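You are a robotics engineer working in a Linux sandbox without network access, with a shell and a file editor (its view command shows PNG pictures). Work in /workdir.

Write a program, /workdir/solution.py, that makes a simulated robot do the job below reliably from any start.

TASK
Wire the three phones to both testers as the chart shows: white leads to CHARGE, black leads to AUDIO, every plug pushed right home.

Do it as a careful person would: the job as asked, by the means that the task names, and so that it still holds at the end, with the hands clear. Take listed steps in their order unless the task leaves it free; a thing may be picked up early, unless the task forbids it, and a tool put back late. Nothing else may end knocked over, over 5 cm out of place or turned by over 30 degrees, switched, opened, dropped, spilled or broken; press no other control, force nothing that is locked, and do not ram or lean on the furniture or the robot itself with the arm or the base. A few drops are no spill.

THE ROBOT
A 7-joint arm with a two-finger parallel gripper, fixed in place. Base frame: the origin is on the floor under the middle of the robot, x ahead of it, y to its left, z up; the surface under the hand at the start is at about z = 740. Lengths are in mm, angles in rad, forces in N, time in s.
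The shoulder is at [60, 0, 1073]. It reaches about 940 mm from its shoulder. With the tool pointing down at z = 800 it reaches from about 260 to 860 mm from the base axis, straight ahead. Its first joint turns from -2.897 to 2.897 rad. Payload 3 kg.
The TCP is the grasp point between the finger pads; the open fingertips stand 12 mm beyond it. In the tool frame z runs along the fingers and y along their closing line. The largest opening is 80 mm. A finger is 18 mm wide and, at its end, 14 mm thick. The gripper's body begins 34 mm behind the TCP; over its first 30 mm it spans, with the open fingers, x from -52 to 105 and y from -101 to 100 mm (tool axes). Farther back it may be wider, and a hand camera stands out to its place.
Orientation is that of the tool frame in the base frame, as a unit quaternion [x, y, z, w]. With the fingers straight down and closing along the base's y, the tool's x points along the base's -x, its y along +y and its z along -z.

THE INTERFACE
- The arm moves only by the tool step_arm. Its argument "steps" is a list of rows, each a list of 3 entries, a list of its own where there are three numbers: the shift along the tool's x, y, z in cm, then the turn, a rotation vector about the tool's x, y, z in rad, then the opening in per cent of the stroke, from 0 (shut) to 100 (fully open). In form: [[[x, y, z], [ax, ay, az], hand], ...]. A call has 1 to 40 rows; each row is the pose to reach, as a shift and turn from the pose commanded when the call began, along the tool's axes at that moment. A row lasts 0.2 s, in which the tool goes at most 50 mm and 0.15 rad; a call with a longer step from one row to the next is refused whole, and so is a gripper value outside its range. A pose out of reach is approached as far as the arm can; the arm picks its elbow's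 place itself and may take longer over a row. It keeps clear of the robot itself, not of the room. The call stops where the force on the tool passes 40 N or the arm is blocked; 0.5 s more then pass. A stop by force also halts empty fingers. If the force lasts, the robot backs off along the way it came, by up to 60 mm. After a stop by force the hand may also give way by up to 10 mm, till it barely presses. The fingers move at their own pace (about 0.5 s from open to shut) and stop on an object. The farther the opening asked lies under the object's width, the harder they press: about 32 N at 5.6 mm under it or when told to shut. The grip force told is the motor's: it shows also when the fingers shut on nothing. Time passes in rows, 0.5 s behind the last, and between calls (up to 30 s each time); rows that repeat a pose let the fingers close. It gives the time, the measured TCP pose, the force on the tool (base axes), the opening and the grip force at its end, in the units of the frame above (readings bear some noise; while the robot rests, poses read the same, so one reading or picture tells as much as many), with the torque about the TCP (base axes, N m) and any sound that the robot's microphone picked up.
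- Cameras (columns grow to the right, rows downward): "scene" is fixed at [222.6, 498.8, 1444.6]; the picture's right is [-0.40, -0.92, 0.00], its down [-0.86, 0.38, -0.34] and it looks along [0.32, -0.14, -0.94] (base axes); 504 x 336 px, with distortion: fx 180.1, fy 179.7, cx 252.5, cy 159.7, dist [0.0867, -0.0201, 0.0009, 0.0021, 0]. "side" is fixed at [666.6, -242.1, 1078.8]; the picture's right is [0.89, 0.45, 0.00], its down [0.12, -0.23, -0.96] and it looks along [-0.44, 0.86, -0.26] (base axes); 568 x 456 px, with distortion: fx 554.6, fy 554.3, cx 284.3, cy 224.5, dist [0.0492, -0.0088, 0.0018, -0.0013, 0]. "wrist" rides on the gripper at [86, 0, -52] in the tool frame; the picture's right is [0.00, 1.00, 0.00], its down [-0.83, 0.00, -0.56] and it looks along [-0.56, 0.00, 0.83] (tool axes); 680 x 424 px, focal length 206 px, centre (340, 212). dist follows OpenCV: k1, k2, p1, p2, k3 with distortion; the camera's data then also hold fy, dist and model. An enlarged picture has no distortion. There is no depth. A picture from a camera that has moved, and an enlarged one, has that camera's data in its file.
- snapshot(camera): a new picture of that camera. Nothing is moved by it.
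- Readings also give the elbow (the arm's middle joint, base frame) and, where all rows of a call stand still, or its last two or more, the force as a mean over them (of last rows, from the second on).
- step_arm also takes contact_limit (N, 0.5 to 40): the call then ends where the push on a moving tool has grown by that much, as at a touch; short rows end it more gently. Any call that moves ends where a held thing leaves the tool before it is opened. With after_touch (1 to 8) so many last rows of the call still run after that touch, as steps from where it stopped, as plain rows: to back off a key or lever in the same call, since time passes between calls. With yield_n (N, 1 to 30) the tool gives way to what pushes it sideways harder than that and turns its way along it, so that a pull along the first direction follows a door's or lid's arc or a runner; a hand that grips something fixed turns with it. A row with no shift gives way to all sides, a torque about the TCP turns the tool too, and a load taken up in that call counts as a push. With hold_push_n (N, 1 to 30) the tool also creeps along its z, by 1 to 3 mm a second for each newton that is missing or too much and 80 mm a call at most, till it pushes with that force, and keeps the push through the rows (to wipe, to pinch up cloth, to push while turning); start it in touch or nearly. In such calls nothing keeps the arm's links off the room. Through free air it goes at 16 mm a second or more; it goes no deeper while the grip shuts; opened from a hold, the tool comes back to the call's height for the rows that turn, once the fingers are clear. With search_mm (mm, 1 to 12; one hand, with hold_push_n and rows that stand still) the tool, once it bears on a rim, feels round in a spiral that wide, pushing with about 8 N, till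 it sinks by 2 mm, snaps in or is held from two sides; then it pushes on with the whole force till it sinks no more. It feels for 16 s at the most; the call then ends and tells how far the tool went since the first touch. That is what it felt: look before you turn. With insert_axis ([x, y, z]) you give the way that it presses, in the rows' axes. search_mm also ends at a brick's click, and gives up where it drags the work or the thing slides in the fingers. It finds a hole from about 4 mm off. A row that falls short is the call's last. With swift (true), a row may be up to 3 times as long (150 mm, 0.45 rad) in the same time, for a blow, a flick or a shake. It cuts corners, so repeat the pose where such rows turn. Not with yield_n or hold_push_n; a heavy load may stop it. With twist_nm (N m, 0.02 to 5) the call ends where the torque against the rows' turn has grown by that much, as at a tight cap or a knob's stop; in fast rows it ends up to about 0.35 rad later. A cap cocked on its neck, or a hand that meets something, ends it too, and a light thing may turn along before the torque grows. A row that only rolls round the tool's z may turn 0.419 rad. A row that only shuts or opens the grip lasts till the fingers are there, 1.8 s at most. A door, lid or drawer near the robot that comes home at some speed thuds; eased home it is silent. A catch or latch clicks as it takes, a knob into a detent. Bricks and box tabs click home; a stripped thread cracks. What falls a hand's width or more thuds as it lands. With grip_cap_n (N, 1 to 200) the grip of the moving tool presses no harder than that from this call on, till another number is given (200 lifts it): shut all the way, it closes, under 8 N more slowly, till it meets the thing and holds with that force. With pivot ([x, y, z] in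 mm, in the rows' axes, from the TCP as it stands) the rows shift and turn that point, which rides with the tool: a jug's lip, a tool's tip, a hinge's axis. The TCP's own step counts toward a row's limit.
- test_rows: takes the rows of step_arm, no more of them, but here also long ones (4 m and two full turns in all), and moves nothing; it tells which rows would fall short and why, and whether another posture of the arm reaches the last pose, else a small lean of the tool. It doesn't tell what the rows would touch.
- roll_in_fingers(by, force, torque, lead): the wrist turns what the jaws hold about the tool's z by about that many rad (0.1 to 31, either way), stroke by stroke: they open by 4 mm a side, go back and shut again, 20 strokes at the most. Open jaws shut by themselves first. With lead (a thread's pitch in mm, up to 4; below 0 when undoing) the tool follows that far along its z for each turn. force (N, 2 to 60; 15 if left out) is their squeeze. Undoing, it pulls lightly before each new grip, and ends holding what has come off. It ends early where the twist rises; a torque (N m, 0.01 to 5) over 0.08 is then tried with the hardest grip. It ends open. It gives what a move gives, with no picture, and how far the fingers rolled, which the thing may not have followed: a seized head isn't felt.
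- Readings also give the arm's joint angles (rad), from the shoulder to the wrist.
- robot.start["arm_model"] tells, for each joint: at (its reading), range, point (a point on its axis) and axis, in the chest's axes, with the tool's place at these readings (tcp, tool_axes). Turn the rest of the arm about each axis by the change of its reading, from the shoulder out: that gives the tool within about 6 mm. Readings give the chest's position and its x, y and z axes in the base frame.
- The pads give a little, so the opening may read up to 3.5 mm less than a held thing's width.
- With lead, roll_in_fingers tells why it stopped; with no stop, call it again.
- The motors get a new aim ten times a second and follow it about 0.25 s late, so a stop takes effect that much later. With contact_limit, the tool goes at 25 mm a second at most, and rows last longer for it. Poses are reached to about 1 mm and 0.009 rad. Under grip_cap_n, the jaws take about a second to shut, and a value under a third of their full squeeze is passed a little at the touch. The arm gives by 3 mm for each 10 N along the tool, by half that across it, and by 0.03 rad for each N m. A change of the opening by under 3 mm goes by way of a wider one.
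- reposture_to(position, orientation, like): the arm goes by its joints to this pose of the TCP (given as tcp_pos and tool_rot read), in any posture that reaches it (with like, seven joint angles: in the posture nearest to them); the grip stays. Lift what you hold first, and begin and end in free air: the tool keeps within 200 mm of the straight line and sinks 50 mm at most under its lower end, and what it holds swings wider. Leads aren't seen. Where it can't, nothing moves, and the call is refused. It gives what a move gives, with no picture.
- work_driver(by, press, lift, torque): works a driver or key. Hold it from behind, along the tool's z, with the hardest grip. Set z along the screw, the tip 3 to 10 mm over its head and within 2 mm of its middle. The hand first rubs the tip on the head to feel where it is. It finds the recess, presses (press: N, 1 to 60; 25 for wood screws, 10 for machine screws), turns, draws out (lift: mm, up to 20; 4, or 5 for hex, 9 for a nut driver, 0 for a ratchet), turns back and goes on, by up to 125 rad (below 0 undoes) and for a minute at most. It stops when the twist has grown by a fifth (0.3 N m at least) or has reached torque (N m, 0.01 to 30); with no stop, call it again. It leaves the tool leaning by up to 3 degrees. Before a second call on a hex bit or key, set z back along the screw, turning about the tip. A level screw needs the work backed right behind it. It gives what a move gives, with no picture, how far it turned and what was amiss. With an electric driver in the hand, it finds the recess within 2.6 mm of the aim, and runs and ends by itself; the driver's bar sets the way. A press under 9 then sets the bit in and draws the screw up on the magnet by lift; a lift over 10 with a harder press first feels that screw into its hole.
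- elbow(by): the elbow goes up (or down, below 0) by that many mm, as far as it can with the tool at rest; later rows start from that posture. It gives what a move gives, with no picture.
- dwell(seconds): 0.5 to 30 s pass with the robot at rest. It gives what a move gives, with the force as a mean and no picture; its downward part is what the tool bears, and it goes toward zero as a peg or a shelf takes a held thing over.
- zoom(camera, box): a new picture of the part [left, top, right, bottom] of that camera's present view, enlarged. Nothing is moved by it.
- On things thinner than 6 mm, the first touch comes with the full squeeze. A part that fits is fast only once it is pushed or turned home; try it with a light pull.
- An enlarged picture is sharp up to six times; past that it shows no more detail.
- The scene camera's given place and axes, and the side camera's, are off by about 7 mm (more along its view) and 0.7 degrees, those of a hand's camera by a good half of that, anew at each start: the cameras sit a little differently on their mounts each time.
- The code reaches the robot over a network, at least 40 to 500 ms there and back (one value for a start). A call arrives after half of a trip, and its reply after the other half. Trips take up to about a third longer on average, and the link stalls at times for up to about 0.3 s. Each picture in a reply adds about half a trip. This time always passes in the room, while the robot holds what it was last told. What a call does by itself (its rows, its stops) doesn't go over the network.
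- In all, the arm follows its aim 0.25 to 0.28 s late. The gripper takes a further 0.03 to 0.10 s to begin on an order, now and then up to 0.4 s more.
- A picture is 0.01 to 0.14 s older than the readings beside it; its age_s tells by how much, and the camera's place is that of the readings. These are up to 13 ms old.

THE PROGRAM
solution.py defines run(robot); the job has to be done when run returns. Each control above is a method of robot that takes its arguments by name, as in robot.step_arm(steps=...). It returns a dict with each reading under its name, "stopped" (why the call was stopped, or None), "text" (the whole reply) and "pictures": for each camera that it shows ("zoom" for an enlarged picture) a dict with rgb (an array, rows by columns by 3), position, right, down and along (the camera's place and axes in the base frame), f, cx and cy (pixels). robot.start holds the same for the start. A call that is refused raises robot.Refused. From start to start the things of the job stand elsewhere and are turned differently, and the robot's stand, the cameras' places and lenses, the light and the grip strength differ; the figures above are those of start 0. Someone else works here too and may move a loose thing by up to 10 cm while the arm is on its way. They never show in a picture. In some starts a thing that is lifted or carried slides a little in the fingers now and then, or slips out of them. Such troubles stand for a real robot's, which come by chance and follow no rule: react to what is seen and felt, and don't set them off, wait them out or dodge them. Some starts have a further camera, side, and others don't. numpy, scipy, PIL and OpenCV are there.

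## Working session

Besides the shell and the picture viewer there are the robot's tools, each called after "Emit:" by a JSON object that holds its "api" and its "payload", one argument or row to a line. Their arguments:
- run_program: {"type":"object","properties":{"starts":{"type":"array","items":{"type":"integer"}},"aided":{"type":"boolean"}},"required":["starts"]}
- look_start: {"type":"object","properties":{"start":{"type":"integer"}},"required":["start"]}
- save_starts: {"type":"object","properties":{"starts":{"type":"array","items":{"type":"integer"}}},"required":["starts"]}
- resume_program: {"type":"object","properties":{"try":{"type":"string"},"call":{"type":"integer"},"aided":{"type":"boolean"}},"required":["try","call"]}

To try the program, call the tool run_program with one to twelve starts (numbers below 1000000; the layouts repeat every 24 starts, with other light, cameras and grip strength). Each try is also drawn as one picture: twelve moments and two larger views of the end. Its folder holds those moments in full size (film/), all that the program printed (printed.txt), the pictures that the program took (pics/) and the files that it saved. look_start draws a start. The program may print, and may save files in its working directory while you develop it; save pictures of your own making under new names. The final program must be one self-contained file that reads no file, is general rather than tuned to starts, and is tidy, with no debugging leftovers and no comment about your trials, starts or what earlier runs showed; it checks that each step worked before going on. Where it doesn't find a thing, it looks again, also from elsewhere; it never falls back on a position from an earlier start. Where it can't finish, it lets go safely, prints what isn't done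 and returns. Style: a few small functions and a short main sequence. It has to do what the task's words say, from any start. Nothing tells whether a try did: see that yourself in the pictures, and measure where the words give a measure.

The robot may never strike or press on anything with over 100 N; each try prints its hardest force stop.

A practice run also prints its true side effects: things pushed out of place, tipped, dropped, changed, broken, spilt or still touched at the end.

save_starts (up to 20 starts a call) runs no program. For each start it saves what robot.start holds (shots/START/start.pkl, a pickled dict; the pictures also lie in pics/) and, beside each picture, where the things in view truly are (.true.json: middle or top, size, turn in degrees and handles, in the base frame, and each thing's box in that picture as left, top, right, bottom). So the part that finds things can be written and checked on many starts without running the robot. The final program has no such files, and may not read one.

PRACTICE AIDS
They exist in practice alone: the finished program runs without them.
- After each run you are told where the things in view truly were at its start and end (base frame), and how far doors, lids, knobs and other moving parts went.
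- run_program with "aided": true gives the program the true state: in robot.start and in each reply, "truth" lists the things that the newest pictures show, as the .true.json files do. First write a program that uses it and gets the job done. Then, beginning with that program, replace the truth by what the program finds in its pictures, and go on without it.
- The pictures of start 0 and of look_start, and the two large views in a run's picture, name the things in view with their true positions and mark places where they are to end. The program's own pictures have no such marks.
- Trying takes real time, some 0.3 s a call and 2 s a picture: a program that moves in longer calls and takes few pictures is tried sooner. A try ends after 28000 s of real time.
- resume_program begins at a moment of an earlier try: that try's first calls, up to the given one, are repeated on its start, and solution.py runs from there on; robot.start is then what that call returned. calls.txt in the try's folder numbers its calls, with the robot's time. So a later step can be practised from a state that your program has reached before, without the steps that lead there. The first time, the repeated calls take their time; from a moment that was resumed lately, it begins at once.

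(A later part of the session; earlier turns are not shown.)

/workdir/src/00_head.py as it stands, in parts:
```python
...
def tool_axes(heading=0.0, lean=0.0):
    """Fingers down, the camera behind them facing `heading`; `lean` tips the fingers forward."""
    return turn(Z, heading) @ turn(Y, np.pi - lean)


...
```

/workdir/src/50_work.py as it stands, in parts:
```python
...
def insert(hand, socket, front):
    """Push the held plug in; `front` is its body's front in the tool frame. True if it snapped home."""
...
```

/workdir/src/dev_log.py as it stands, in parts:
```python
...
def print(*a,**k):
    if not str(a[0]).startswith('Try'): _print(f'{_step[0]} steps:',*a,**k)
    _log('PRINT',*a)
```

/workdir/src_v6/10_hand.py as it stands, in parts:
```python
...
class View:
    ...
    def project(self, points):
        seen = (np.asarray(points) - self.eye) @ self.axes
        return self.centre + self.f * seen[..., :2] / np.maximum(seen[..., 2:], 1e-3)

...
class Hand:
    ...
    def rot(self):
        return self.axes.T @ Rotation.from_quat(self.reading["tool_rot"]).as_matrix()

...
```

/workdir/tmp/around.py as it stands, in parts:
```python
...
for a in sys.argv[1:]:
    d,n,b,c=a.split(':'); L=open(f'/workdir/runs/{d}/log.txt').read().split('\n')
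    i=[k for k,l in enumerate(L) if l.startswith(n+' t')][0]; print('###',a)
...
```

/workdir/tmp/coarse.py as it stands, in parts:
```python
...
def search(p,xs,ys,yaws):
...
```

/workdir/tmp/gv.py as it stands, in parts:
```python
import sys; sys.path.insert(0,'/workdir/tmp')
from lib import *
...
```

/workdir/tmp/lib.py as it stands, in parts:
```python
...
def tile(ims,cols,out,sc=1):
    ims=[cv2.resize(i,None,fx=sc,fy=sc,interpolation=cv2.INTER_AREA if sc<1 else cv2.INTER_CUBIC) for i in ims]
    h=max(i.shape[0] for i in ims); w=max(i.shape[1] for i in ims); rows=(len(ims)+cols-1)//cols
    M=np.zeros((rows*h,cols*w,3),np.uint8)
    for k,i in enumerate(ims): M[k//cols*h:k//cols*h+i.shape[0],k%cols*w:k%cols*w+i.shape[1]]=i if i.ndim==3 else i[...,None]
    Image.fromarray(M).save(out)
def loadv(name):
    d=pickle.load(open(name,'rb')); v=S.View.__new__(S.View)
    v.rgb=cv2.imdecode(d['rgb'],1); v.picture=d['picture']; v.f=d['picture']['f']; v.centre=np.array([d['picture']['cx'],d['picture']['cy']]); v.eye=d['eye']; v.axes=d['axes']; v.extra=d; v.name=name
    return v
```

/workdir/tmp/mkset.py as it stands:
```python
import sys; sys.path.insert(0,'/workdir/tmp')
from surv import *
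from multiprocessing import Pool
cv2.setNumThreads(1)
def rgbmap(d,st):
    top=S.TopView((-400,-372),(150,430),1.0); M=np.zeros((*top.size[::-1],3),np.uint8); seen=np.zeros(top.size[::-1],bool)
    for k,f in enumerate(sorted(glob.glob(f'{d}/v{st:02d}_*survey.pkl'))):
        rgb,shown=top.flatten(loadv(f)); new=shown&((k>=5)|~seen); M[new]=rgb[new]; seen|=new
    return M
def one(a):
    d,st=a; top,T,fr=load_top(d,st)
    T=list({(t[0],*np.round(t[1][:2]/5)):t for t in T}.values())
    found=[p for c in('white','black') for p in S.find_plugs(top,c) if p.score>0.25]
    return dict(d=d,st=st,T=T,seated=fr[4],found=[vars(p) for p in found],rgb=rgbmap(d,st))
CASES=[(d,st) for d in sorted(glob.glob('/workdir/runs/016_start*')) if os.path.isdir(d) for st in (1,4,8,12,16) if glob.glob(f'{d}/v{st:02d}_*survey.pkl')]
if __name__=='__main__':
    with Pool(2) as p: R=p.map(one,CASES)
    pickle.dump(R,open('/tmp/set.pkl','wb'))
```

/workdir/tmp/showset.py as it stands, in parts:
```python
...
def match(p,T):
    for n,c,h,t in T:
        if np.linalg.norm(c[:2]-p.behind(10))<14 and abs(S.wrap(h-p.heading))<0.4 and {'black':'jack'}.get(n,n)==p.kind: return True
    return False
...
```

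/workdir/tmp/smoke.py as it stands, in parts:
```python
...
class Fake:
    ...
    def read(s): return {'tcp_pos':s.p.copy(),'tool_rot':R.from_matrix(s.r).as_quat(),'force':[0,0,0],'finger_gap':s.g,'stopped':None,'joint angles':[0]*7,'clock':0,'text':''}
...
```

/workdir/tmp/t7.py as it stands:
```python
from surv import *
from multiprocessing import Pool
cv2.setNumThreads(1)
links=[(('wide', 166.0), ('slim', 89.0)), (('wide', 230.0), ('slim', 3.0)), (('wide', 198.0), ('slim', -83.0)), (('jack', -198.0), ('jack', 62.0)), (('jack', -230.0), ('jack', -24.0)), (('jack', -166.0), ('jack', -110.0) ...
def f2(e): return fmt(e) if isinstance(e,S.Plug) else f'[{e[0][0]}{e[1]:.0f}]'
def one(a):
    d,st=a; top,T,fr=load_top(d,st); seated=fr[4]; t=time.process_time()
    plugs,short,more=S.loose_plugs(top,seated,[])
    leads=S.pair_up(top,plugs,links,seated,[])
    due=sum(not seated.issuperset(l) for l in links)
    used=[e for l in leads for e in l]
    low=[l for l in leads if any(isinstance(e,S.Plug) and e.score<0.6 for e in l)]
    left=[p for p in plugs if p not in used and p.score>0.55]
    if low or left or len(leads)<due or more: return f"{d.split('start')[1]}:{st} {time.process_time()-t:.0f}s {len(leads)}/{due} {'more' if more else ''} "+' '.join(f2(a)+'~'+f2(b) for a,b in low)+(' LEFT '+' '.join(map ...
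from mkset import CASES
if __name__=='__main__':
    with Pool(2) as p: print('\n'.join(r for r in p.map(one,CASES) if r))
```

View /tmp/a.png

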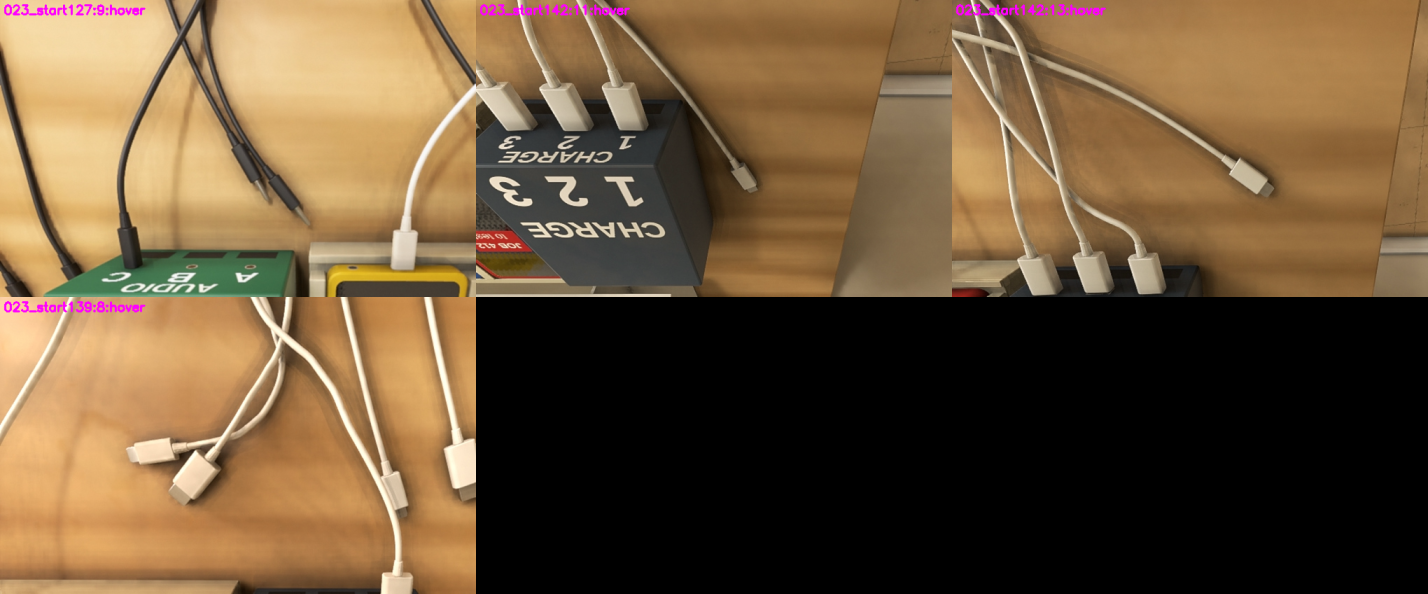

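```bash
cd /workdir/tmp && python steps.py 023_start132:9-12 023_start139:5-12 | cut -c1-150; python - <<'E'
import sys; sys.path.insert(0,'/workdir/tmp')
from lib import *
ims=[]
for d,sts in (('132',(12,13,14,15,17,29)),('139',(8,11,20,22,25,30))):
  for st in sts:
    fs=sorted(glob.glob(f'/workdir/runs/023_start{d}/v{st:02d}_*hover.pkl'))
    im=loadv(fs[0]).rgb.copy() if fs else np.zeros((424,680,3),np.uint8); cv2.putText(im,f'{d}:{st}',(5,20),0,0.7,(255,0,255),2); ims.append(im)
tile(ims,3,'/tmp/a.png',0.7)
E
```

```text
##### 023_start132 37 steps ['PRINT All twelve plugs are home.']
9 w(-38,141,-32|100)>[w198] x99 sk0.30  S 
10 s(-39,101,-34|99)>[s-83] x100 sk0.30  
11 w(-68,137,17|91)>[w166] x99 
12 s(-29,107,-32|70)>[s89] x69 sk0.30 e-16,-20  DOWN5.5 
##### 023_start139 44 steps ["PRINT Not done: these sockets are still empty: [('wide', 166.0)]"]
5 s(-35,154,-22|96)>[s89] x99 CABLE sk0.90 e-20,-12 c2 POP !the lead is caught, or has slipped o 
6 EXTRA [w230]9.8 [w230]None [w230]9.7 PUSH w(-12,240,23|74)>[w230] x100 CABLE sk-0.60 e-16,-4  (6 seats)
7 w(-42,106,-19|91)>[w230] x99 e0,-4  S 
8 w(-65,107,-49|97)>[w166] x91 CABLE sk0.30 e4,-8  STOP 
9 EXTRA s(-76,130,-73|98)>[s89] x99 sk-0.60  S 
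10 w(-27,178,-13|100)>[w166] x100 CABLE e0,-12  
11 w(-85,53,-62|100)>[w166] x86 e8,-8  S pushed False False  !the plug did not go in 
12 w(-50,170,5|95)>[w166] x70@z13.6 
```

View /tmp/a.png

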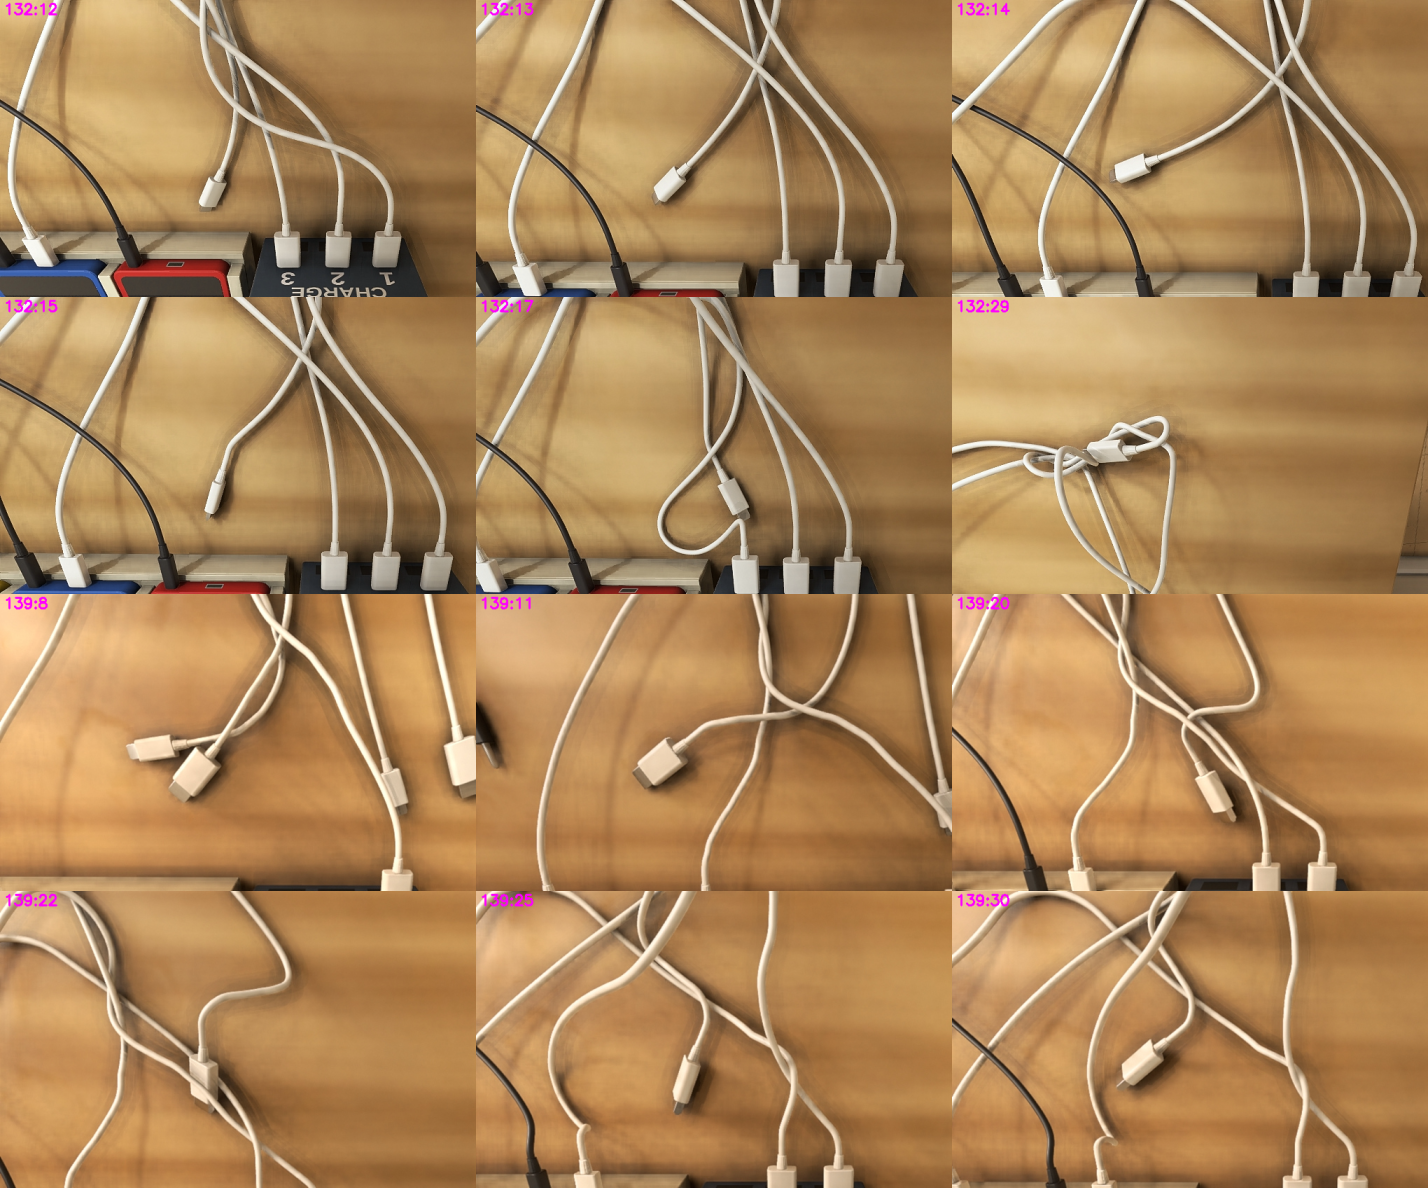

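```bash
cd /workdir/tmp && python steps.py 023_start127:1-13 | cut -c1-120; cat > miss.py <<'E'
import sys,re,glob
for a in sys.argv[1:]:
  for d in sorted(glob.glob('/workdir/runs/'+a)):
    try: blks=open(d+'/log.txt').read().split('===== step ')[1:]
    except: continue
    for blk in blks:
        m=re.search(r'!! pinch: the fingers (shut to 0\.\d|came down)',blk)
        if not m: continue
        L=blk[blk.index('** exact'):m.start()].split('\n')
        e=re.search(r'(\w)\(.*\|(\d+)\) \[(.*?)\] z (\S+) p 0(?: +TRUE \S+ front \[(.*?)\] z(\S+) h(\S+) tilt(\S+))?',L[0]); h=re.search(r'(SQUARE|cable|plug) \[(.*?)\] h(\S+) lean (\S+) skew (\S+) w(\S+) entry \[(.*?)\] clutter (\d+)',L[1])
        hz=float(h[2].split()[2]); lows=[float(re.search(r'pos \[(.*?)\]',l)[1].split()[2])-hz for l in L if 'contact=3' in l]
        print(d.split('_start')[0][-2:]+':'+d.split('start')[1]+':'+blk.split()[0],m[1][:4],e[1],e[2],'z',e[4],'T',e[6],e[8],'|',h[1][:2],'z%.0f'%hz,'l'+h[4],'sk'+h[5],'e%.0f'%(sum(float(x)**2 for x in h[7].split())**.5),'c'+h[8],'above',' '.join('%.1f'%x for x in lows))
E
python miss.py '01[89]_start*' '02[123]_start*'
```

```text
##### 023_start127 44 steps ["PRINT Not done: these sockets are still empty: [('jack', 62.0), ('jack', -198.0)]"]
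1 j(-72,-69,23|97)>[j-230] x99 
2 j(-93,-33,34|88)>[j-24] x98 
3 w(-68,167,-28|99)>[w198] x100 S 
4 s(-87,129,-23|100)>[s-83] x100 
5 w(-36,59,-13|98)>[w166] x100 
6 s(-45,19,-11|100)>[s89] x100 
7 s(-33,248,0|99)>[s3] x100 
8 w(-32,293,38|89)>[w230] x100 sk-0.45  S 
9 j(-28,-144,43|84)>[j-110] x95 CABLE sk-0.45 e-8,16 c18 STOP !the fingers shut to 0.0 mm 
10 j(46,-328,15|78)>[j-166] x96 sk0.45  S 
11 j(26,-289,19|61)>[j-110] x98 CABLE  
12 j(-57,-298,-34|90)>[j-110] x93 S S 
13 j(-16,-212,-11|68)>[j-198] x97 CABLE sk0.15 e0,4  
18:30:9 shut j 43 z 14.3 T 21.0 113 | pl z23 l0.0 sk0.45 e22 c0 above 0.0
18:31:10 shut j 92 z 6.3 T 5.0 80 | ca z12 l0.0 sk-0.15 e23 c0 above 0.4
18:31:15 came j 88 z 7.1 T 6.0 79 | SQ z17 l0.2 sk-0.45 e28 c163 above 4.7
18:31:16 shut j 97 z 7.0 T 5.0 80 | ca z16 l0.0 sk0.45 e29 c1 above -1.1
18:31:17 shut j 95 z 7.0 T 6.0 79 | ca z18 l0.3 sk-0.90 e22 c38 above 1.3
18:31:18 came j 92 z 6.3 T 5.0 80 | ca z14 l0.2 sk0.00 e20 c173 above 3.3
18:31:19 shut j 82 z 5.7 T 5.0 84 | ca z12 l0.0 sk-0.15 e27 c11 above 0.3
18:35:13 shut s 100 z 2.8 T 3.0 90 | SQ z15 l0.2 sk-0.45 e0 c0 above 0.9
18:38:13 came w 86 z 2.8 T 7.0 90 | SQ z14 l0.0 sk-0.45 e24 c0 above 6.2
18:38:15 came w 94 z 2.8 T 5.0 86 | pl z14 l0.0 sk-0.45 e14 c3 above 6.4
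18:38:16 came w 79 z 3.5 T 5.0 84 | SQ z14 l0.0 sk0.00 e17 c0 above 6.4
18:38:17 came w 74 z 3.6 T 5.0 83 | SQ z14 l0.0 sk0.00 e17 c0 above 6.3
18:38:18 came w 69 z 4.8 T 6.0 82 | SQ z14 l0.0 sk0.00 e14 c2 above 6.4
18:38:19 came w 76 z 3.6 T 6.0 81 | pl z14 l0.0 sk0.15 e18 c0 above 6.4
18:38:20 came w 80 z 5.0 T 6.0 80 | SQ z14 l0.0 sk0.00 e20 c0 above 6.3
18:38:21 came w 75 z 5.0 T 6.0 80 | SQ z13 l0.0 sk0.00 e22 c0 above 7.6
18:38:22 came w 51 z 5.0 T 6.0 79 | SQ z14 l0.0 sk0.00 e18 c0 above 6.3
18:38:23 came w 72 z 4.3 T 7.0 79 | ca z12 l0.0 sk-0.15 e24 c0 above 6.8
18:38:24 came w 97 z 4.2 T 7.0 76 | SQ z14 l0.0 sk-0.30 e6 c108 above 6.2
18:38:25 came w 60 z 6.3 T 7.0 79 | SQ z15 l0.3 sk-0.30 e22 c3 above 5.1
18:38:26 shut w 44 z 10.0 T 11.0 72 | ca z19 l0.0 sk0.15 e24 c0 above -1.1
18:41:10 came w 93 z 5.0 T 6.0 86 | SQ z14 l0.0 sk-0.60 e16 c31 above 6.2
19:45:8 came s 100 z 2.0 T 3.0 90 | SQ z14 l0.0 sk0.00 e16 c5 above 5.9 5.9 6.3
19:45:9 came s 100 z 2.7 T 3.0 90 | SQ z14 l0.0 sk0.00 e14 c4 above 3.1 6.4 6.3
19:45:16 shut s 65 z 8.4 T 6.0 74 | SQ z19 l0.2 sk-0.30 e22 c31 above 0.8
19:46:17 shut w 100 z 4.2 T 4.0 90 | ca z14 l0.3 sk0.00 e28 c0 above 0.5
19:46:18 shut w 100 z 5.0 T 5.0 84 | ca z14 l0.3 sk-0.60 e32 c0 above 0.4
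19:55:17 came j 69 z 5.0 T 6.0 80 | SQ z14 l0.0 sk-0.15 e27 c0 above 7.3 7.4 7.2
19:55:18 shut j 73 z 7.0 T 5.0 84 | SQ z17 l0.1 sk-0.30 e27 c0 above -0.1
21:29:16 came j 79 z 5.0 T None None | SQ z14 l0.0 sk-0.60 e24 c10 above 6.2 6.2 5.1
21:36:19 shut s 75 z 13.6 T 10.0 62 | pl z23 l0.0 sk-0.30 e11 c2 above 0.6
21:36:33 came s 52 z 6.9 T 15.0 39 | ca z16 l0.0 sk-1.05 e31 c17 above 7.4 5.6 10.1
21:43:3 came s 100 z 2.8 T 3.0 90 | SQ z15 l0.3 sk0.00 e8 c95 above 5.3 5.4 5.1
21:46:8 shut w 92 z 2.7 T 4.0 90 | ca z12 l0.0 sk0.00 e22 c1 above 3.3
21:46:14 shut s 99 z 3.5 T 3.0 90 | SQ z14 l0.1 sk0.45 e8 c11 above 3.2
21:46:20 came j 79 z 4.9 T 4.0 90 | SQ z13 l0.0 sk-0.60 e23 c19 above 7.2 7.3 7.5
21:62:11 came w 81 z 3.6 T 9.0 80 | SQ z14 l0.1 sk0.00 e22 c1 above 7.2 7.2 7.1
22:103:15 shut j 70 z 7.1 T 6.0 77 | SQ z16 l0.0 sk0.60 e17 c2 above 2.8
22:106:23 shut s 82 z 14.1 T 12.0 73 | pl z23 l0.0 sk-0.60 e13 c2 above 0.3
22:106:34 shut s 73 z 5.5 T 8.0 90 | SQ z14 l0.0 sk0.00 e59 c0 above 0.1
22:110:23 came s 74 z 5.1 T 8.0 90 | pl z14 l0.0 sk0.30 e24 c0 above 9.2 6.1 6.1
22:115:21 shut s 63 z 18.5 T 10.0 64 | ca z29 l0.2 sk0.00 e24 c20 above -3.0
22:115:34 came w 91 z 4.3 T 6.0 90 | SQ z14 l0.0 sk0.00 e11 c0 above 6.2 6.2 6.2
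22:118:11 came j 92 z 6.2 T 4.0 90 | SQ z14 l0.0 sk0.00 e0 c13 above 4.9 6.0 6.3
23:127:9 shut j 95 z 4.3 T 4.0 90 | ca z12 l0.0 sk-0.45 e18 c18 above 3.6
23:127:14 came j 84 z 7.8 T 6.0 77 | SQ z17 l0.0 sk0.00 e14 c0 above 4.4 4.1 3.4
23:127:16 shut j 76 z 7.8 T 7.0 76 | SQ z18 l0.2 sk0.00 e28 c0 above 2.7
23:127:17 shut j 65 z 7.8 T 6.0 76 | ca z17 l0.0 sk0.00 e24 c3 above -0.7
23:127:19 shut j 50 z 9.3 T 8.0 72 | SQ z20 l0.3 sk-0.45 e37 c19 above 0.6
23:127:21 shut j 74 z 9.1 T 6.0 82 | SQ z19 l0.1 sk0.30 e41 c1 above 3.6 1.3
23:127:22 shut j 65 z 5.8 T 4.0 90 | ca z12 l0.0 sk-0.45 e29 c0 above 0.6
23:127:23 shut j 59 z 5.7 T 5.0 89 | ca z12 l0.0 sk0.15 e23 c15 above 3.5
23:127:24 shut j 54 z 4.9 T 5.0 89 | ca z13 l0.0 sk0.45 e28 c16 above -0.4
23:127:26 shut j 79 z 5.0 T 4.0 90 | ca z12 l0.0 sk0.00 e22 c2 above 0.3
23:127:27 shut j 74 z 4.2 T 4.0 90 | ca z12 l0.0 sk0.45 e27 c1 above 3.2
23:132:30 came s 74 z 3.6 T 8.0 69 | SQ z13 l0.0 sk0.45 e11 c1 above 6.7 6.5 6.6
23:132:32 came s 84 z 4.2 T 6.0 80 | ca z12 l0.0 sk-0.45 e37 c0 above 5.9 5.9 6.2
23:132:33 shut s 65 z 2.1 T 9.0 69 | ca z12 l0.0 sk0.90 e33 c0 above 3.8
23:132:34 came s 56 z 10.7 T 11.0 82 | SQ z20 l0.0 sk0.60 e23 c0 above 3.2 3.3 3.4
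23:139:20 shut s 80 z 12.1 T 8.0 85 | pl z22 l0.2 sk-0.15 e4 c15 above 1.0
23:139:41 shut s 70 z 12.8 T 10.0 77 | pl z22 l0.0 sk0.15 e4 c0 above 0.4
23:139:42 came w 71 z 5.6 T 8.0 72 | SQ z14 l0.0 sk0.30 e20 c0 above 6.5 6.4 6.5
23:139:43 came w 78 z 4.3 T 5.0 82 | SQ z14 l0.0 sk-0.60 e16 c0 above 6.2 6.2 6.1
23:142:13 shut s 100 z 2.8 T 3.0 90 | SQ z15 l0.3 sk-0.45 e0 c0 above 1.5
```

```bash
cd /workdir/tmp && cat > hv.py <<'E'
import sys,re; sys.path.insert(0,'/workdir/tmp')
from lib import *
from S import *
ims=[]
for a in sys.argv[1:]:
    d,sts=a.split(':'); blks=open(f'/workdir/runs/{d}/log.txt').read().split('===== step ')[1:]
    for st in map(int,sts.split(',')):
        fs=sorted(glob.glob(f'/workdir/runs/{d}/v{st:02d}_*hover.pkl'))
        if not fs: continue
        v=loadv(fs[0]); im=v.rgb.copy(); blk=[b for b in blks if int(b.split()[0])==st][0]
        h=re.search(r'(SQUARE|cable|plug) \[(.*?)\] h(\S+) lean (\S+) skew (\S+) w(\S+) entry \[(.*?)\]',blk); c=np.array([340,212])
        if h:
            p=np.array(h[2].split(),float); rot=tool_axes(np.radians(float(h[3])),float(h[4])); tip=p+12*rot[:,2]; w=float(h[6])/2+3.5; e=np.r_[np.array(h[7].split(),float),0]
            for o,lo,hi,col in ((0*e,w,w+14,(0,255,0)),(0*e,-w,-w-14,(0,255,0)),(e+10*Z,-14,14,(255,0,0))):
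                q=np.array([tip+o+x*rot[:,0]+y*rot[:,1] for x,y in ((-9,lo),(9,lo),(9,hi),(-9,hi))]); cv2.polylines(im,[np.int32(v.project(q))],True,col,1)
            c=v.project(tip)
        x,y=np.clip(c-[150,130],0,[380,164]).astype(int); im=im[y:y+260,x:x+300].copy()
        cv2.putText(im,f'{d[9:]}:{st}',(5,20),0,0.6,(255,0,255),2); ims.append(im)
tile(ims,4,'/tmp/a.png',1.2)
E
python hv.py 023_start127:13,14,15,16,17,19,21,22,23,24,26,27
```

```text
(no output)
```

View /tmp/a.png

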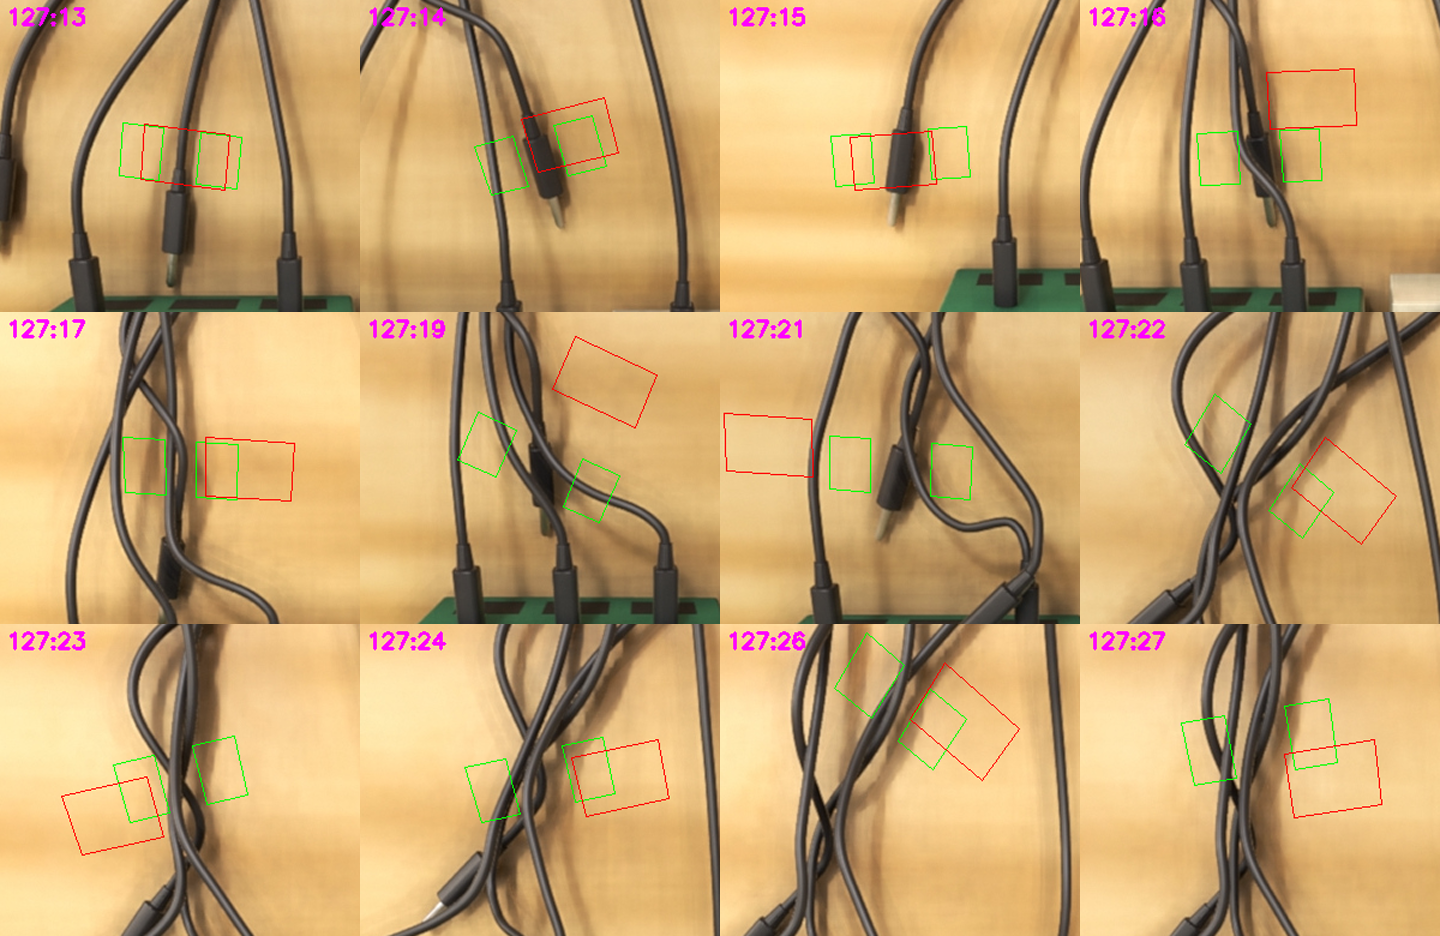

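```bash
cd /workdir/tmp && cat fol.py | head -50; cat lib.py | head -60; cat sv2.py; nproc
```

```text
import sys,re,glob,numpy as np,pickle
PL=r'([wsj])\((-?\d+),(-?\d+),(-?\d+)\|(\d+)\)'
rows=[]
for d in sorted(glob.glob('/workdir/runs/01[789]_start*')+glob.glob('/workdir/runs/02[1-9]_start*')):
    if not glob.glob(d+'/log.txt'): continue
    B=open(d+'/log.txt').read().split('===== step ')[1:]
    for i,blk in enumerate(B[:-1]):
        if 'draw out' in blk: break
        mv=re.search(r'\*\* move (\S+) -> \[(\w)(-?\d+)\]',blk); ld=re.search(r'\*\* leads \S+ (.*)',blk)
        if not mv or 'pushed True' not in blk or not ld: continue
        mate=[[e for e in p.split('~') if e!=mv[1]][0] for p in ld[1].split() if mv[1] in p.split('~')]
        if not mate or mate[0][0]=='[': continue
        a=re.match(PL,mv[1]); b=re.match(PL,mate[0]); y=int(mv[3])
        ld2=re.search(r'\*\* leads \S+ (.*)',B[i+1]); c=re.search(PL+r'~\['+mv[2]+mv[3]+r'\]',ld2[1]) if ld2 else None
        seated=blk.split('\n')[0]; n=len(re.findall(r'\[j',seated)) if mv[2]=='j' else len(re.findall(r'\[[ws]',seated))
        smooth='pushed True True' in B[i+1] and c is not None and c[0].split('~')[0] in re.search(r'\*\* move.*',B[i+1])[0]
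        rows.append((mv[2]=='j',abs(y)>150,n//2,y,int(a[3]),int(b[2]),int(b[3]),*( (int(c[2]),int(c[3])) if c else (999,999)),smooth,d.split('/')[-1].replace('_start',':')+f':{i+1}'))
pickle.dump(rows,open('fol.pkl','wb'))
for j in (0,1):
  for t in (0,1):
    for n in range(3):
        R=[r for r in rows if r[:3]==(j,t,n)]
        if R: print('black' if j else 'white','tester' if t else 'phone','nth',n,len(R),'smooth',sum(r[9] for r in R))
import cv2
im=np.full((900,1400,3),255,np.uint8)
for r in rows:
    if r[7]==999: continue
    p=lambda dy0,dy1:(int(350+dy0),int(450-dy1))
    cv2.circle(im,p(r[6]-r[3],r[8]-r[3]),3,(0,0,0) if r[0] else (0,0,255),-1 if r[9] else 1)
    cv2.circle(im,(int(1050+r[8]-r[3]),int(200-r[7])),3,(0,0,0) if r[0] else (0,0,255),-1 if r[9] else 1)
for k in range(-3,4): cv2.line(im,(350+100*k,150),(350+100*k,750),(200,200,200)); cv2.line(im,(50,450+100*k),(650,450+100*k),(200,200,200)); cv2.line(im,(1050+100*k,100),(1050+100*k,500),(200,200,200))
for k in range(4): cv2.line(im,(750,200+100*k),(1350,200+100*k),(200,200,200))
cv2.imwrite('/tmp/a.png',im[80:780])
import sys,pickle,glob,os,numpy as np,cv2,time
from PIL import Image
sys.path.insert(0,'/workdir')
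import types
S=types.ModuleType('S'); sys.modules['S']=S
for f in sorted(glob.glob('/workdir/'+os.environ.get('SRC','src')+'/[0-9]*.py')): exec(compile(open(f).read(),f,'exec'),S.__dict__)
np.set_printoptions(precision=2, suppress=True, linewidth=170)
def load(name):
    d=pickle.load(open(name+'.pkl','rb')); v=S.View.__new__(S.View)
    v.rgb=np.array(Image.open(name+'.png').convert('RGB')); v.picture=d['picture']; v.f=d['picture']['f']; v.centre=np.array([d['picture']['cx'],d['picture']['cy']]); v.eye=d['eye']; v.axes=d['axes']; v.extra=d
    return v
def gathered():
    out={}
    for d in sorted(glob.glob('/workdir/runs/01[123]_start*')):
        if os.path.exists(d+'/s_r4.pkl'): out[int(d.split('start')[1])]=d
    return dict(sorted(out.items()))
def up(im): return np.ascontiguousarray(im[::-1,::-1])
def tile(ims,cols,out,sc=1):
    ims=[cv2.resize(i,None,fx=sc,fy=sc,interpolation=cv2.INTER_AREA if sc<1 else cv2.INTER_CUBIC) for i in ims]
    h=max(i.shape[0] for i in ims); w=max(i.shape[1] for i in ims); rows=(len(ims)+cols-1)//cols
    M=np.zeros((rows*h,cols*w,3),np.uint8)
    for k,i in enumerate(ims): M[k//cols*h:k//cols*h+i.shape[0],k%cols*w:k%cols*w+i.shape[1]]=i if i.ndim==3 else i[...,None]
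    Image.fromarray(M).save(out)
def loadv(name):
    d=pickle.load(open(name,'rb')); v=S.View.__new__(S.View)
    v.rgb=cv2.imdecode(d['rgb'],1); v.picture=d['picture']; v.f=d['picture']['f']; v.centre=np.array([d['picture']['cx'],d['picture']['cy']]); v.eye=d['eye']; v.axes=d['axes']; v.extra=d; v.name=name
    return v
from t7 import *
from mkset import rgbmap
def draw(a):
    d,st=a; top,T,fr=load_top(d,st); seated=fr[4]; M=rgbmap(d,st)
    plugs,short,more=S.loose_plugs(top,seated,[])
    M=np.ascontiguousarray(M.transpose(1,0,2)[::-1,::-1]); px=lambda p:(int(429-p[1]),int(149-p[0]))
    for p in plugs:
        cv2.arrowedLine(M,px(p.behind(-14)),px(p.behind(-30)),(255,0,0),1,tipLength=0.4); cv2.putText(M,f'{p.kind[0]}{p.score*100:.0f}',px(p.behind(-34)),0,0.4,(0,0,255),1)
    for n,c,h,t in T: cv2.circle(M,px(c),2,(0,255,0),-1)
    cv2.putText(M,f"{d.split('start')[1]}:{st} "+' '.join(map(f2,seated)),(5,80),0,0.45,(255,255,255),1)
    return M[60:490]
if __name__=='__main__':
    C=[(f'/workdir/runs/{sys.argv[1]}_start'+a.split(':')[0],int(a.split(':')[1])) for a in sys.argv[2:]]
    with Pool(2) as p: tile(p.map(draw,C),2,'/tmp/a.png')
2
```

```bash
cd /workdir/tmp && cat > fol2.py <<'E'
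import sys,re,glob,numpy as np,pickle,cv2
PL=r'([wsj])\((-?\d+),(-?\d+),(-?\d+)\|(\d+)\)'
def P(s): m=re.match(PL,s); return (m[1],)+tuple(int(m[k]) for k in (2,3,4,5))
rows=[]
for d in sorted(glob.glob('/workdir/runs/01[789]_start*')+glob.glob('/workdir/runs/02[1-9]_start*')):
    if not glob.glob(d+'/log.txt'): continue
    B=open(d+'/log.txt').read().split('===== step ')[1:]
    partner={166:89,230:3,198:-83,-198:62,-230:-24,-166:-110}; partner.update({v:k for k,v in partner.items()})
    S=[[int(y) for y in re.findall(r'\[\w(-?\d+)\]',b.split('\n')[0])] for b in B]
    for i,blk in enumerate(B[:-1]):
        if 'draw out' in blk: break
        mv=re.search(r'\*\* move (\S+) -> \[(\w)(-?\d+)\]',blk); ld=re.search(r'\*\* leads \S+ (.*)',blk)
        if not mv or 'pushed True True' not in blk or not ld or partner[int(mv[3])] in S[i]: continue
        mate=[[e for e in p.split('~') if e!=mv[1]][0] for p in ld[1].split() if mv[1] in p.split('~')]
        if not mate or mate[0][0]=='[': continue
        y=int(mv[3]); ld2=re.search(r'\*\* leads \S+ (.*)',B[i+1]); c=re.search(PL+r'~\['+mv[2]+mv[3]+r'\]',ld2[1]) if ld2 else None
        k=i+1; bad=0
        while k<len(B) and not ('pushed True True' in B[k] and f'{partner[y]}] front' in B[k]):
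            if 'draw out' in B[k] and 'PRINT Try' not in ''.join(B[i+1:k]): break
            bad+='PRINT Try' in B[k] or 'DOWNG' in B[k]; k+=1
        rows.append(dict(name=d.split('/')[-1].replace('_start',':')+f':{i+1}',y=y,y2=partner[y],a=P(mv[1]),b=P(mate[0]),c=P(c[0]) if c else None,seated=S[i],extra=k-i-1,bad=bad))
pickle.dump(rows,open('fol2.pkl','wb'))
if __name__=='__main__':
    print(len(rows),np.bincount([min(r['extra'],5) for r in rows]),np.bincount([min(r['bad'],5) for r in rows]))
    for r in rows:
        if r['bad']>0 or r['extra']>1: print(r['name'],r['a'][:4],'>',r['y'],'b',r['b'][1:4],'c',r['c'] and r['c'][1:],'n',[s for s in r['seated']],'extra',r['extra'],'bad',r['bad'])
    im=np.full((900,1500,3),255,np.uint8); p=lambda x,y,k:(int(750-2*y),int(120+k*450-1.6*x))
    for k,j in enumerate((False,True)):
        for y in (230,198,166,89,3,-83,62,-24,-110,-166,-198,-230): cv2.line(im,p(0,y,k),p(-25,y,k),(0,160,0),3)
        for r in rows:
            if (r['a'][0]=='j')!=j or not r['c']: continue
            col=(0,0,255) if r['bad']>1 else (0,140,255) if r['bad'] else (255,0,0) if r['extra'] else (150,150,150)
            cv2.line(im,p(*r['b'][1:3],k),p(*r['c'][1:3],k),col,1); cv2.circle(im,p(*r['c'][1:3],k),4,col,-1)
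    cv2.imwrite('/tmp/a.png',im)
E
python fol2.py | sed -e "s/[',]//g"
```

```text
356 [315  22   0   5   2  12] [335   8   6   2   0   5]
017:12:7 (j -82 -69 -6) > -230 b (-76 -28 -5) c (-14 -18 -41 65) n [230 3 62 -110 -166 -198] extra 9 bad 2
018:28:9 (j -75 -65 -2) > -230 b (-72 -24 -2) c None n [230 166 89 3 62 -110 -166 -198] extra 17 bad 14
018:30:7 (j -45 -74 9) > -230 b (-50 -32 9) c (-47 -29 23 87) n [230 166 89 3 62 -198] extra 3 bad 1
018:30:14 (s -71 193 -30) > -83 b (-48 228 -32) c (-78 213 -136 61) n [230 166 89 3 62 -24 -110 -166 -198 -230] extra 1 bad 1
018:33:10 (j -153 -206 -9) > 62 b (-147 -155 -6) c (-144 -147 -37 64) n [230 198 166 89 3 -83 -24 -230] extra 5 bad 1
018:35:12 (w -60 195 -47) > 198 b (-17 280 4) c (-13 282 23 98) n [230 166 89 3 62 -24 -110 -166 -198 -230] extra 1 bad 1
018:38:12 (s -99 217 45) > 3 b (-133 212 91) c (-94 197 60 69) n [198 166 89 -83 -24 -110 -166 -230] extra 14 bad 14
018:42:7 (j -54 -52 -2) > -230 b (-52 -10 -2) c (-50 -12 -11 83) n [230 166 89 3 62 -198] extra 4 bad 0
019:43:10 (j -91 -89 9) > -230 b (-99 -36 9) c None n [230 198 166 89 3 -83 -110 -166] extra 5 bad 3
019:43:11 (j -77 -268 -4) > 62 b (-75 -226 -4) c None n [230 198 166 89 3 -83 -110 -166 -230] extra 1 bad 1
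019:45:7 (w -45 66 0) > 230 b (-44 24 0) c (-44 24 0 100) n [198 -83 -24 -110 -166 -230] extra 3 bad 2
019:52:9 (j -75 -66 -5) > -230 b (-73 -24 -2) c None n [230 166 89 3 62 -110 -166 -198] extra 4 bad 0
019:55:14 (j -41 -144 17) > -110 b (-32 -188 2) c (-24 -189 6 51) n [230 198 166 89 3 -83 -24 -198 -230] extra 6 bad 3
019:62:10 (s -98 218 45) > 3 b (-132 213 88) c (-93 196 58 74) n [198 166 89 -83 -24 -110 -166 -230] extra 3 bad 2
022:100:9 (j -74 -67 -5) > -230 b (-79 -23 -2) c None n [230 166 89 3 62 -110 -166 -198] extra 5 bad 1
022:106:7 (w -108 142 9) > 198 b (-109 103 4) c (-106 101 11 100) n [230 3 -24 -110 -166 -230] extra 16 bad 12
022:108:5 (j -50 -267 13) > 62 b (-61 -226 15) c (-51 -221 -34 95) n [230 3 -110 -166] extra 3 bad 2
022:110:9 (s -98 216 45) > 3 b (-128 211 84) c (-34 96 52 68) n [198 166 89 -83 -24 -110 -166 -230] extra 5 bad 0
023:124:9 (j -75 -67 -4) > -230 b (-72 -24 -2) c None n [230 166 89 3 62 -110 -166 -198] extra 8 bad 2
023:130:5 (w -109 142 9) > 198 b (-108 103 4) c (-104 101 9 100) n [230 3 -24 -230] extra 1 bad 1
023:132:11 (w -68 137 17) > 166 b (-69 90 -26) c (-29 107 -32 70) n [230 198 3 -83 62 -24 -110 -166 -198 -230] extra 25 bad 18
023:139:9 (s -76 130 -73) > 89 b (-60 165 -21) c (-27 178 -13 100) n [230 3 -110 -166] extra 35 bad 17
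023:139:17 (s -55 234 15) > -83 b (-69 274 19) c (-93 255 49 89) n [230 89 3 62 -24 -110 -166 -198 -230] extra 1 bad 1
023:142:10 (w -95 355 38) > 198 b (82 292 22) c (72 291 26 100) n [230 166 89 3 -24 -110 -166 -230] extra 3 bad 2
```

View /tmp/a.png

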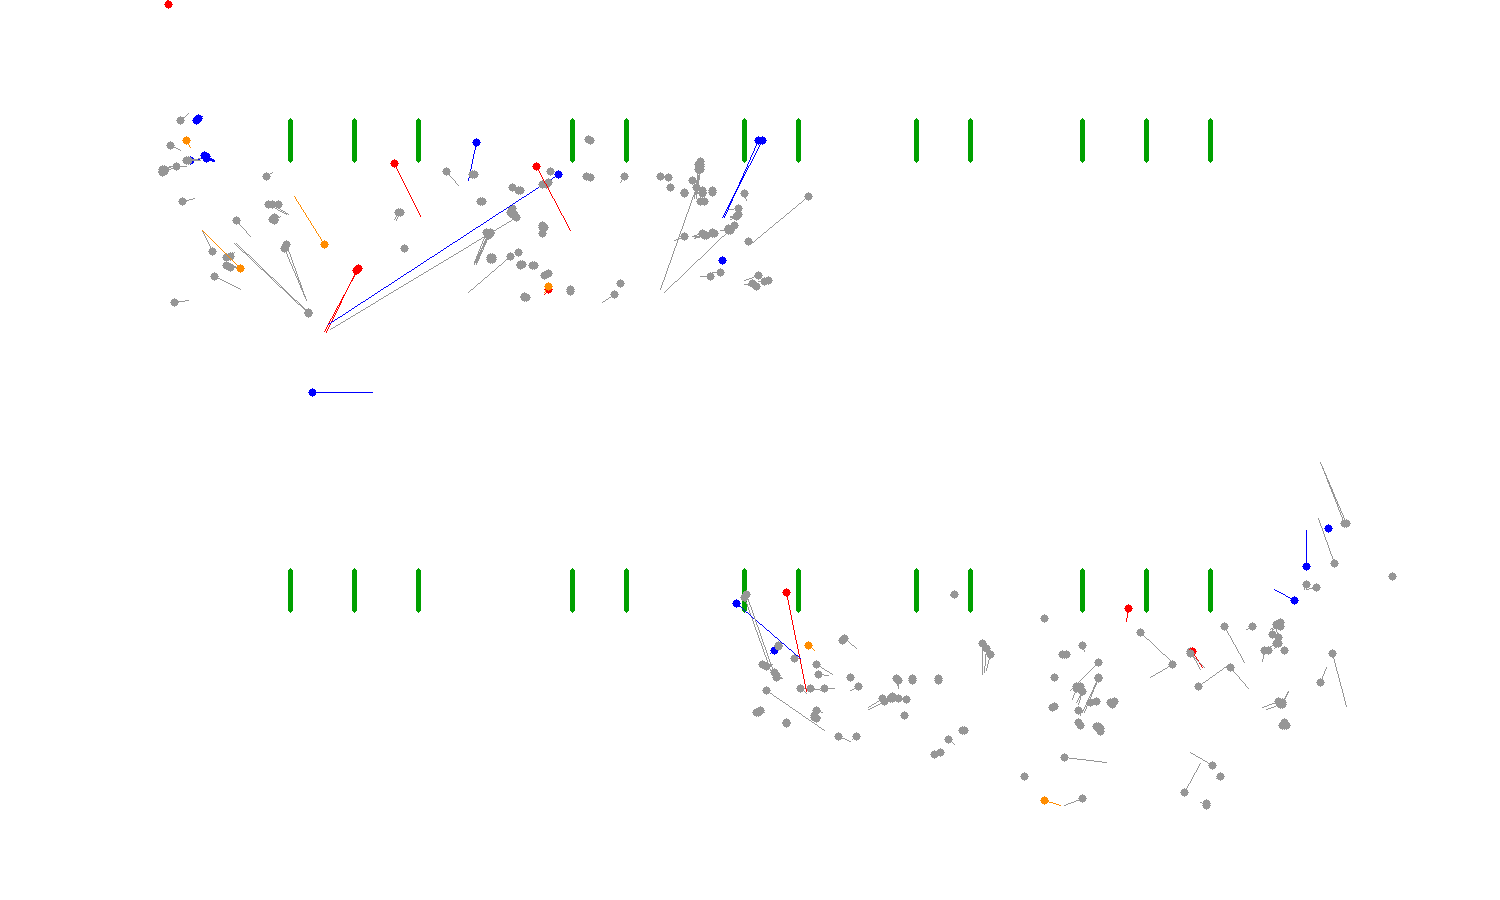

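```bash
cd /workdir/tmp && cat > lay.py <<'E'
from t7 import *
from mkset import rgbmap
import re
def draw(d):
    M=rgbmap(d,1); M=np.ascontiguousarray(M.transpose(1,0,2)[::-1,::-1]); px=lambda x,y:(int(429-y),int(149-x))
    B=open(d+'/log.txt').read().split('===== step ')[1:]
    for i,b in enumerate(B[:13]):
        m=re.search(r'\*\* move \w\((-?\d+),(-?\d+).* -> \[(\w)(-?\d+)\]',b)
        if m:
            x,y,t=int(m[1]),int(m[2]),int(m[4]); cv2.line(M,px(x,y),px(-3,t),(255,0,0),1); cv2.putText(M,str(i+1),px(8,t+8),0,0.5,(255,255,0),2)
    cv2.putText(M,d.split('/')[-1]+f' {len(B)} steps',(5,110),0,0.55,(255,255,255),2)
    return M[90:490]
if __name__=='__main__':
    with Pool(2) as p: tile(p.map(draw,['/workdir/runs/'+a for a in sys.argv[1:]]),2,'/tmp/a.png',0.95)
E
python lay.py 023_start124 023_start127 023_start132 023_start134 023_start139 023_start141 023_start142 023_start130
```

```text
(no output)
```

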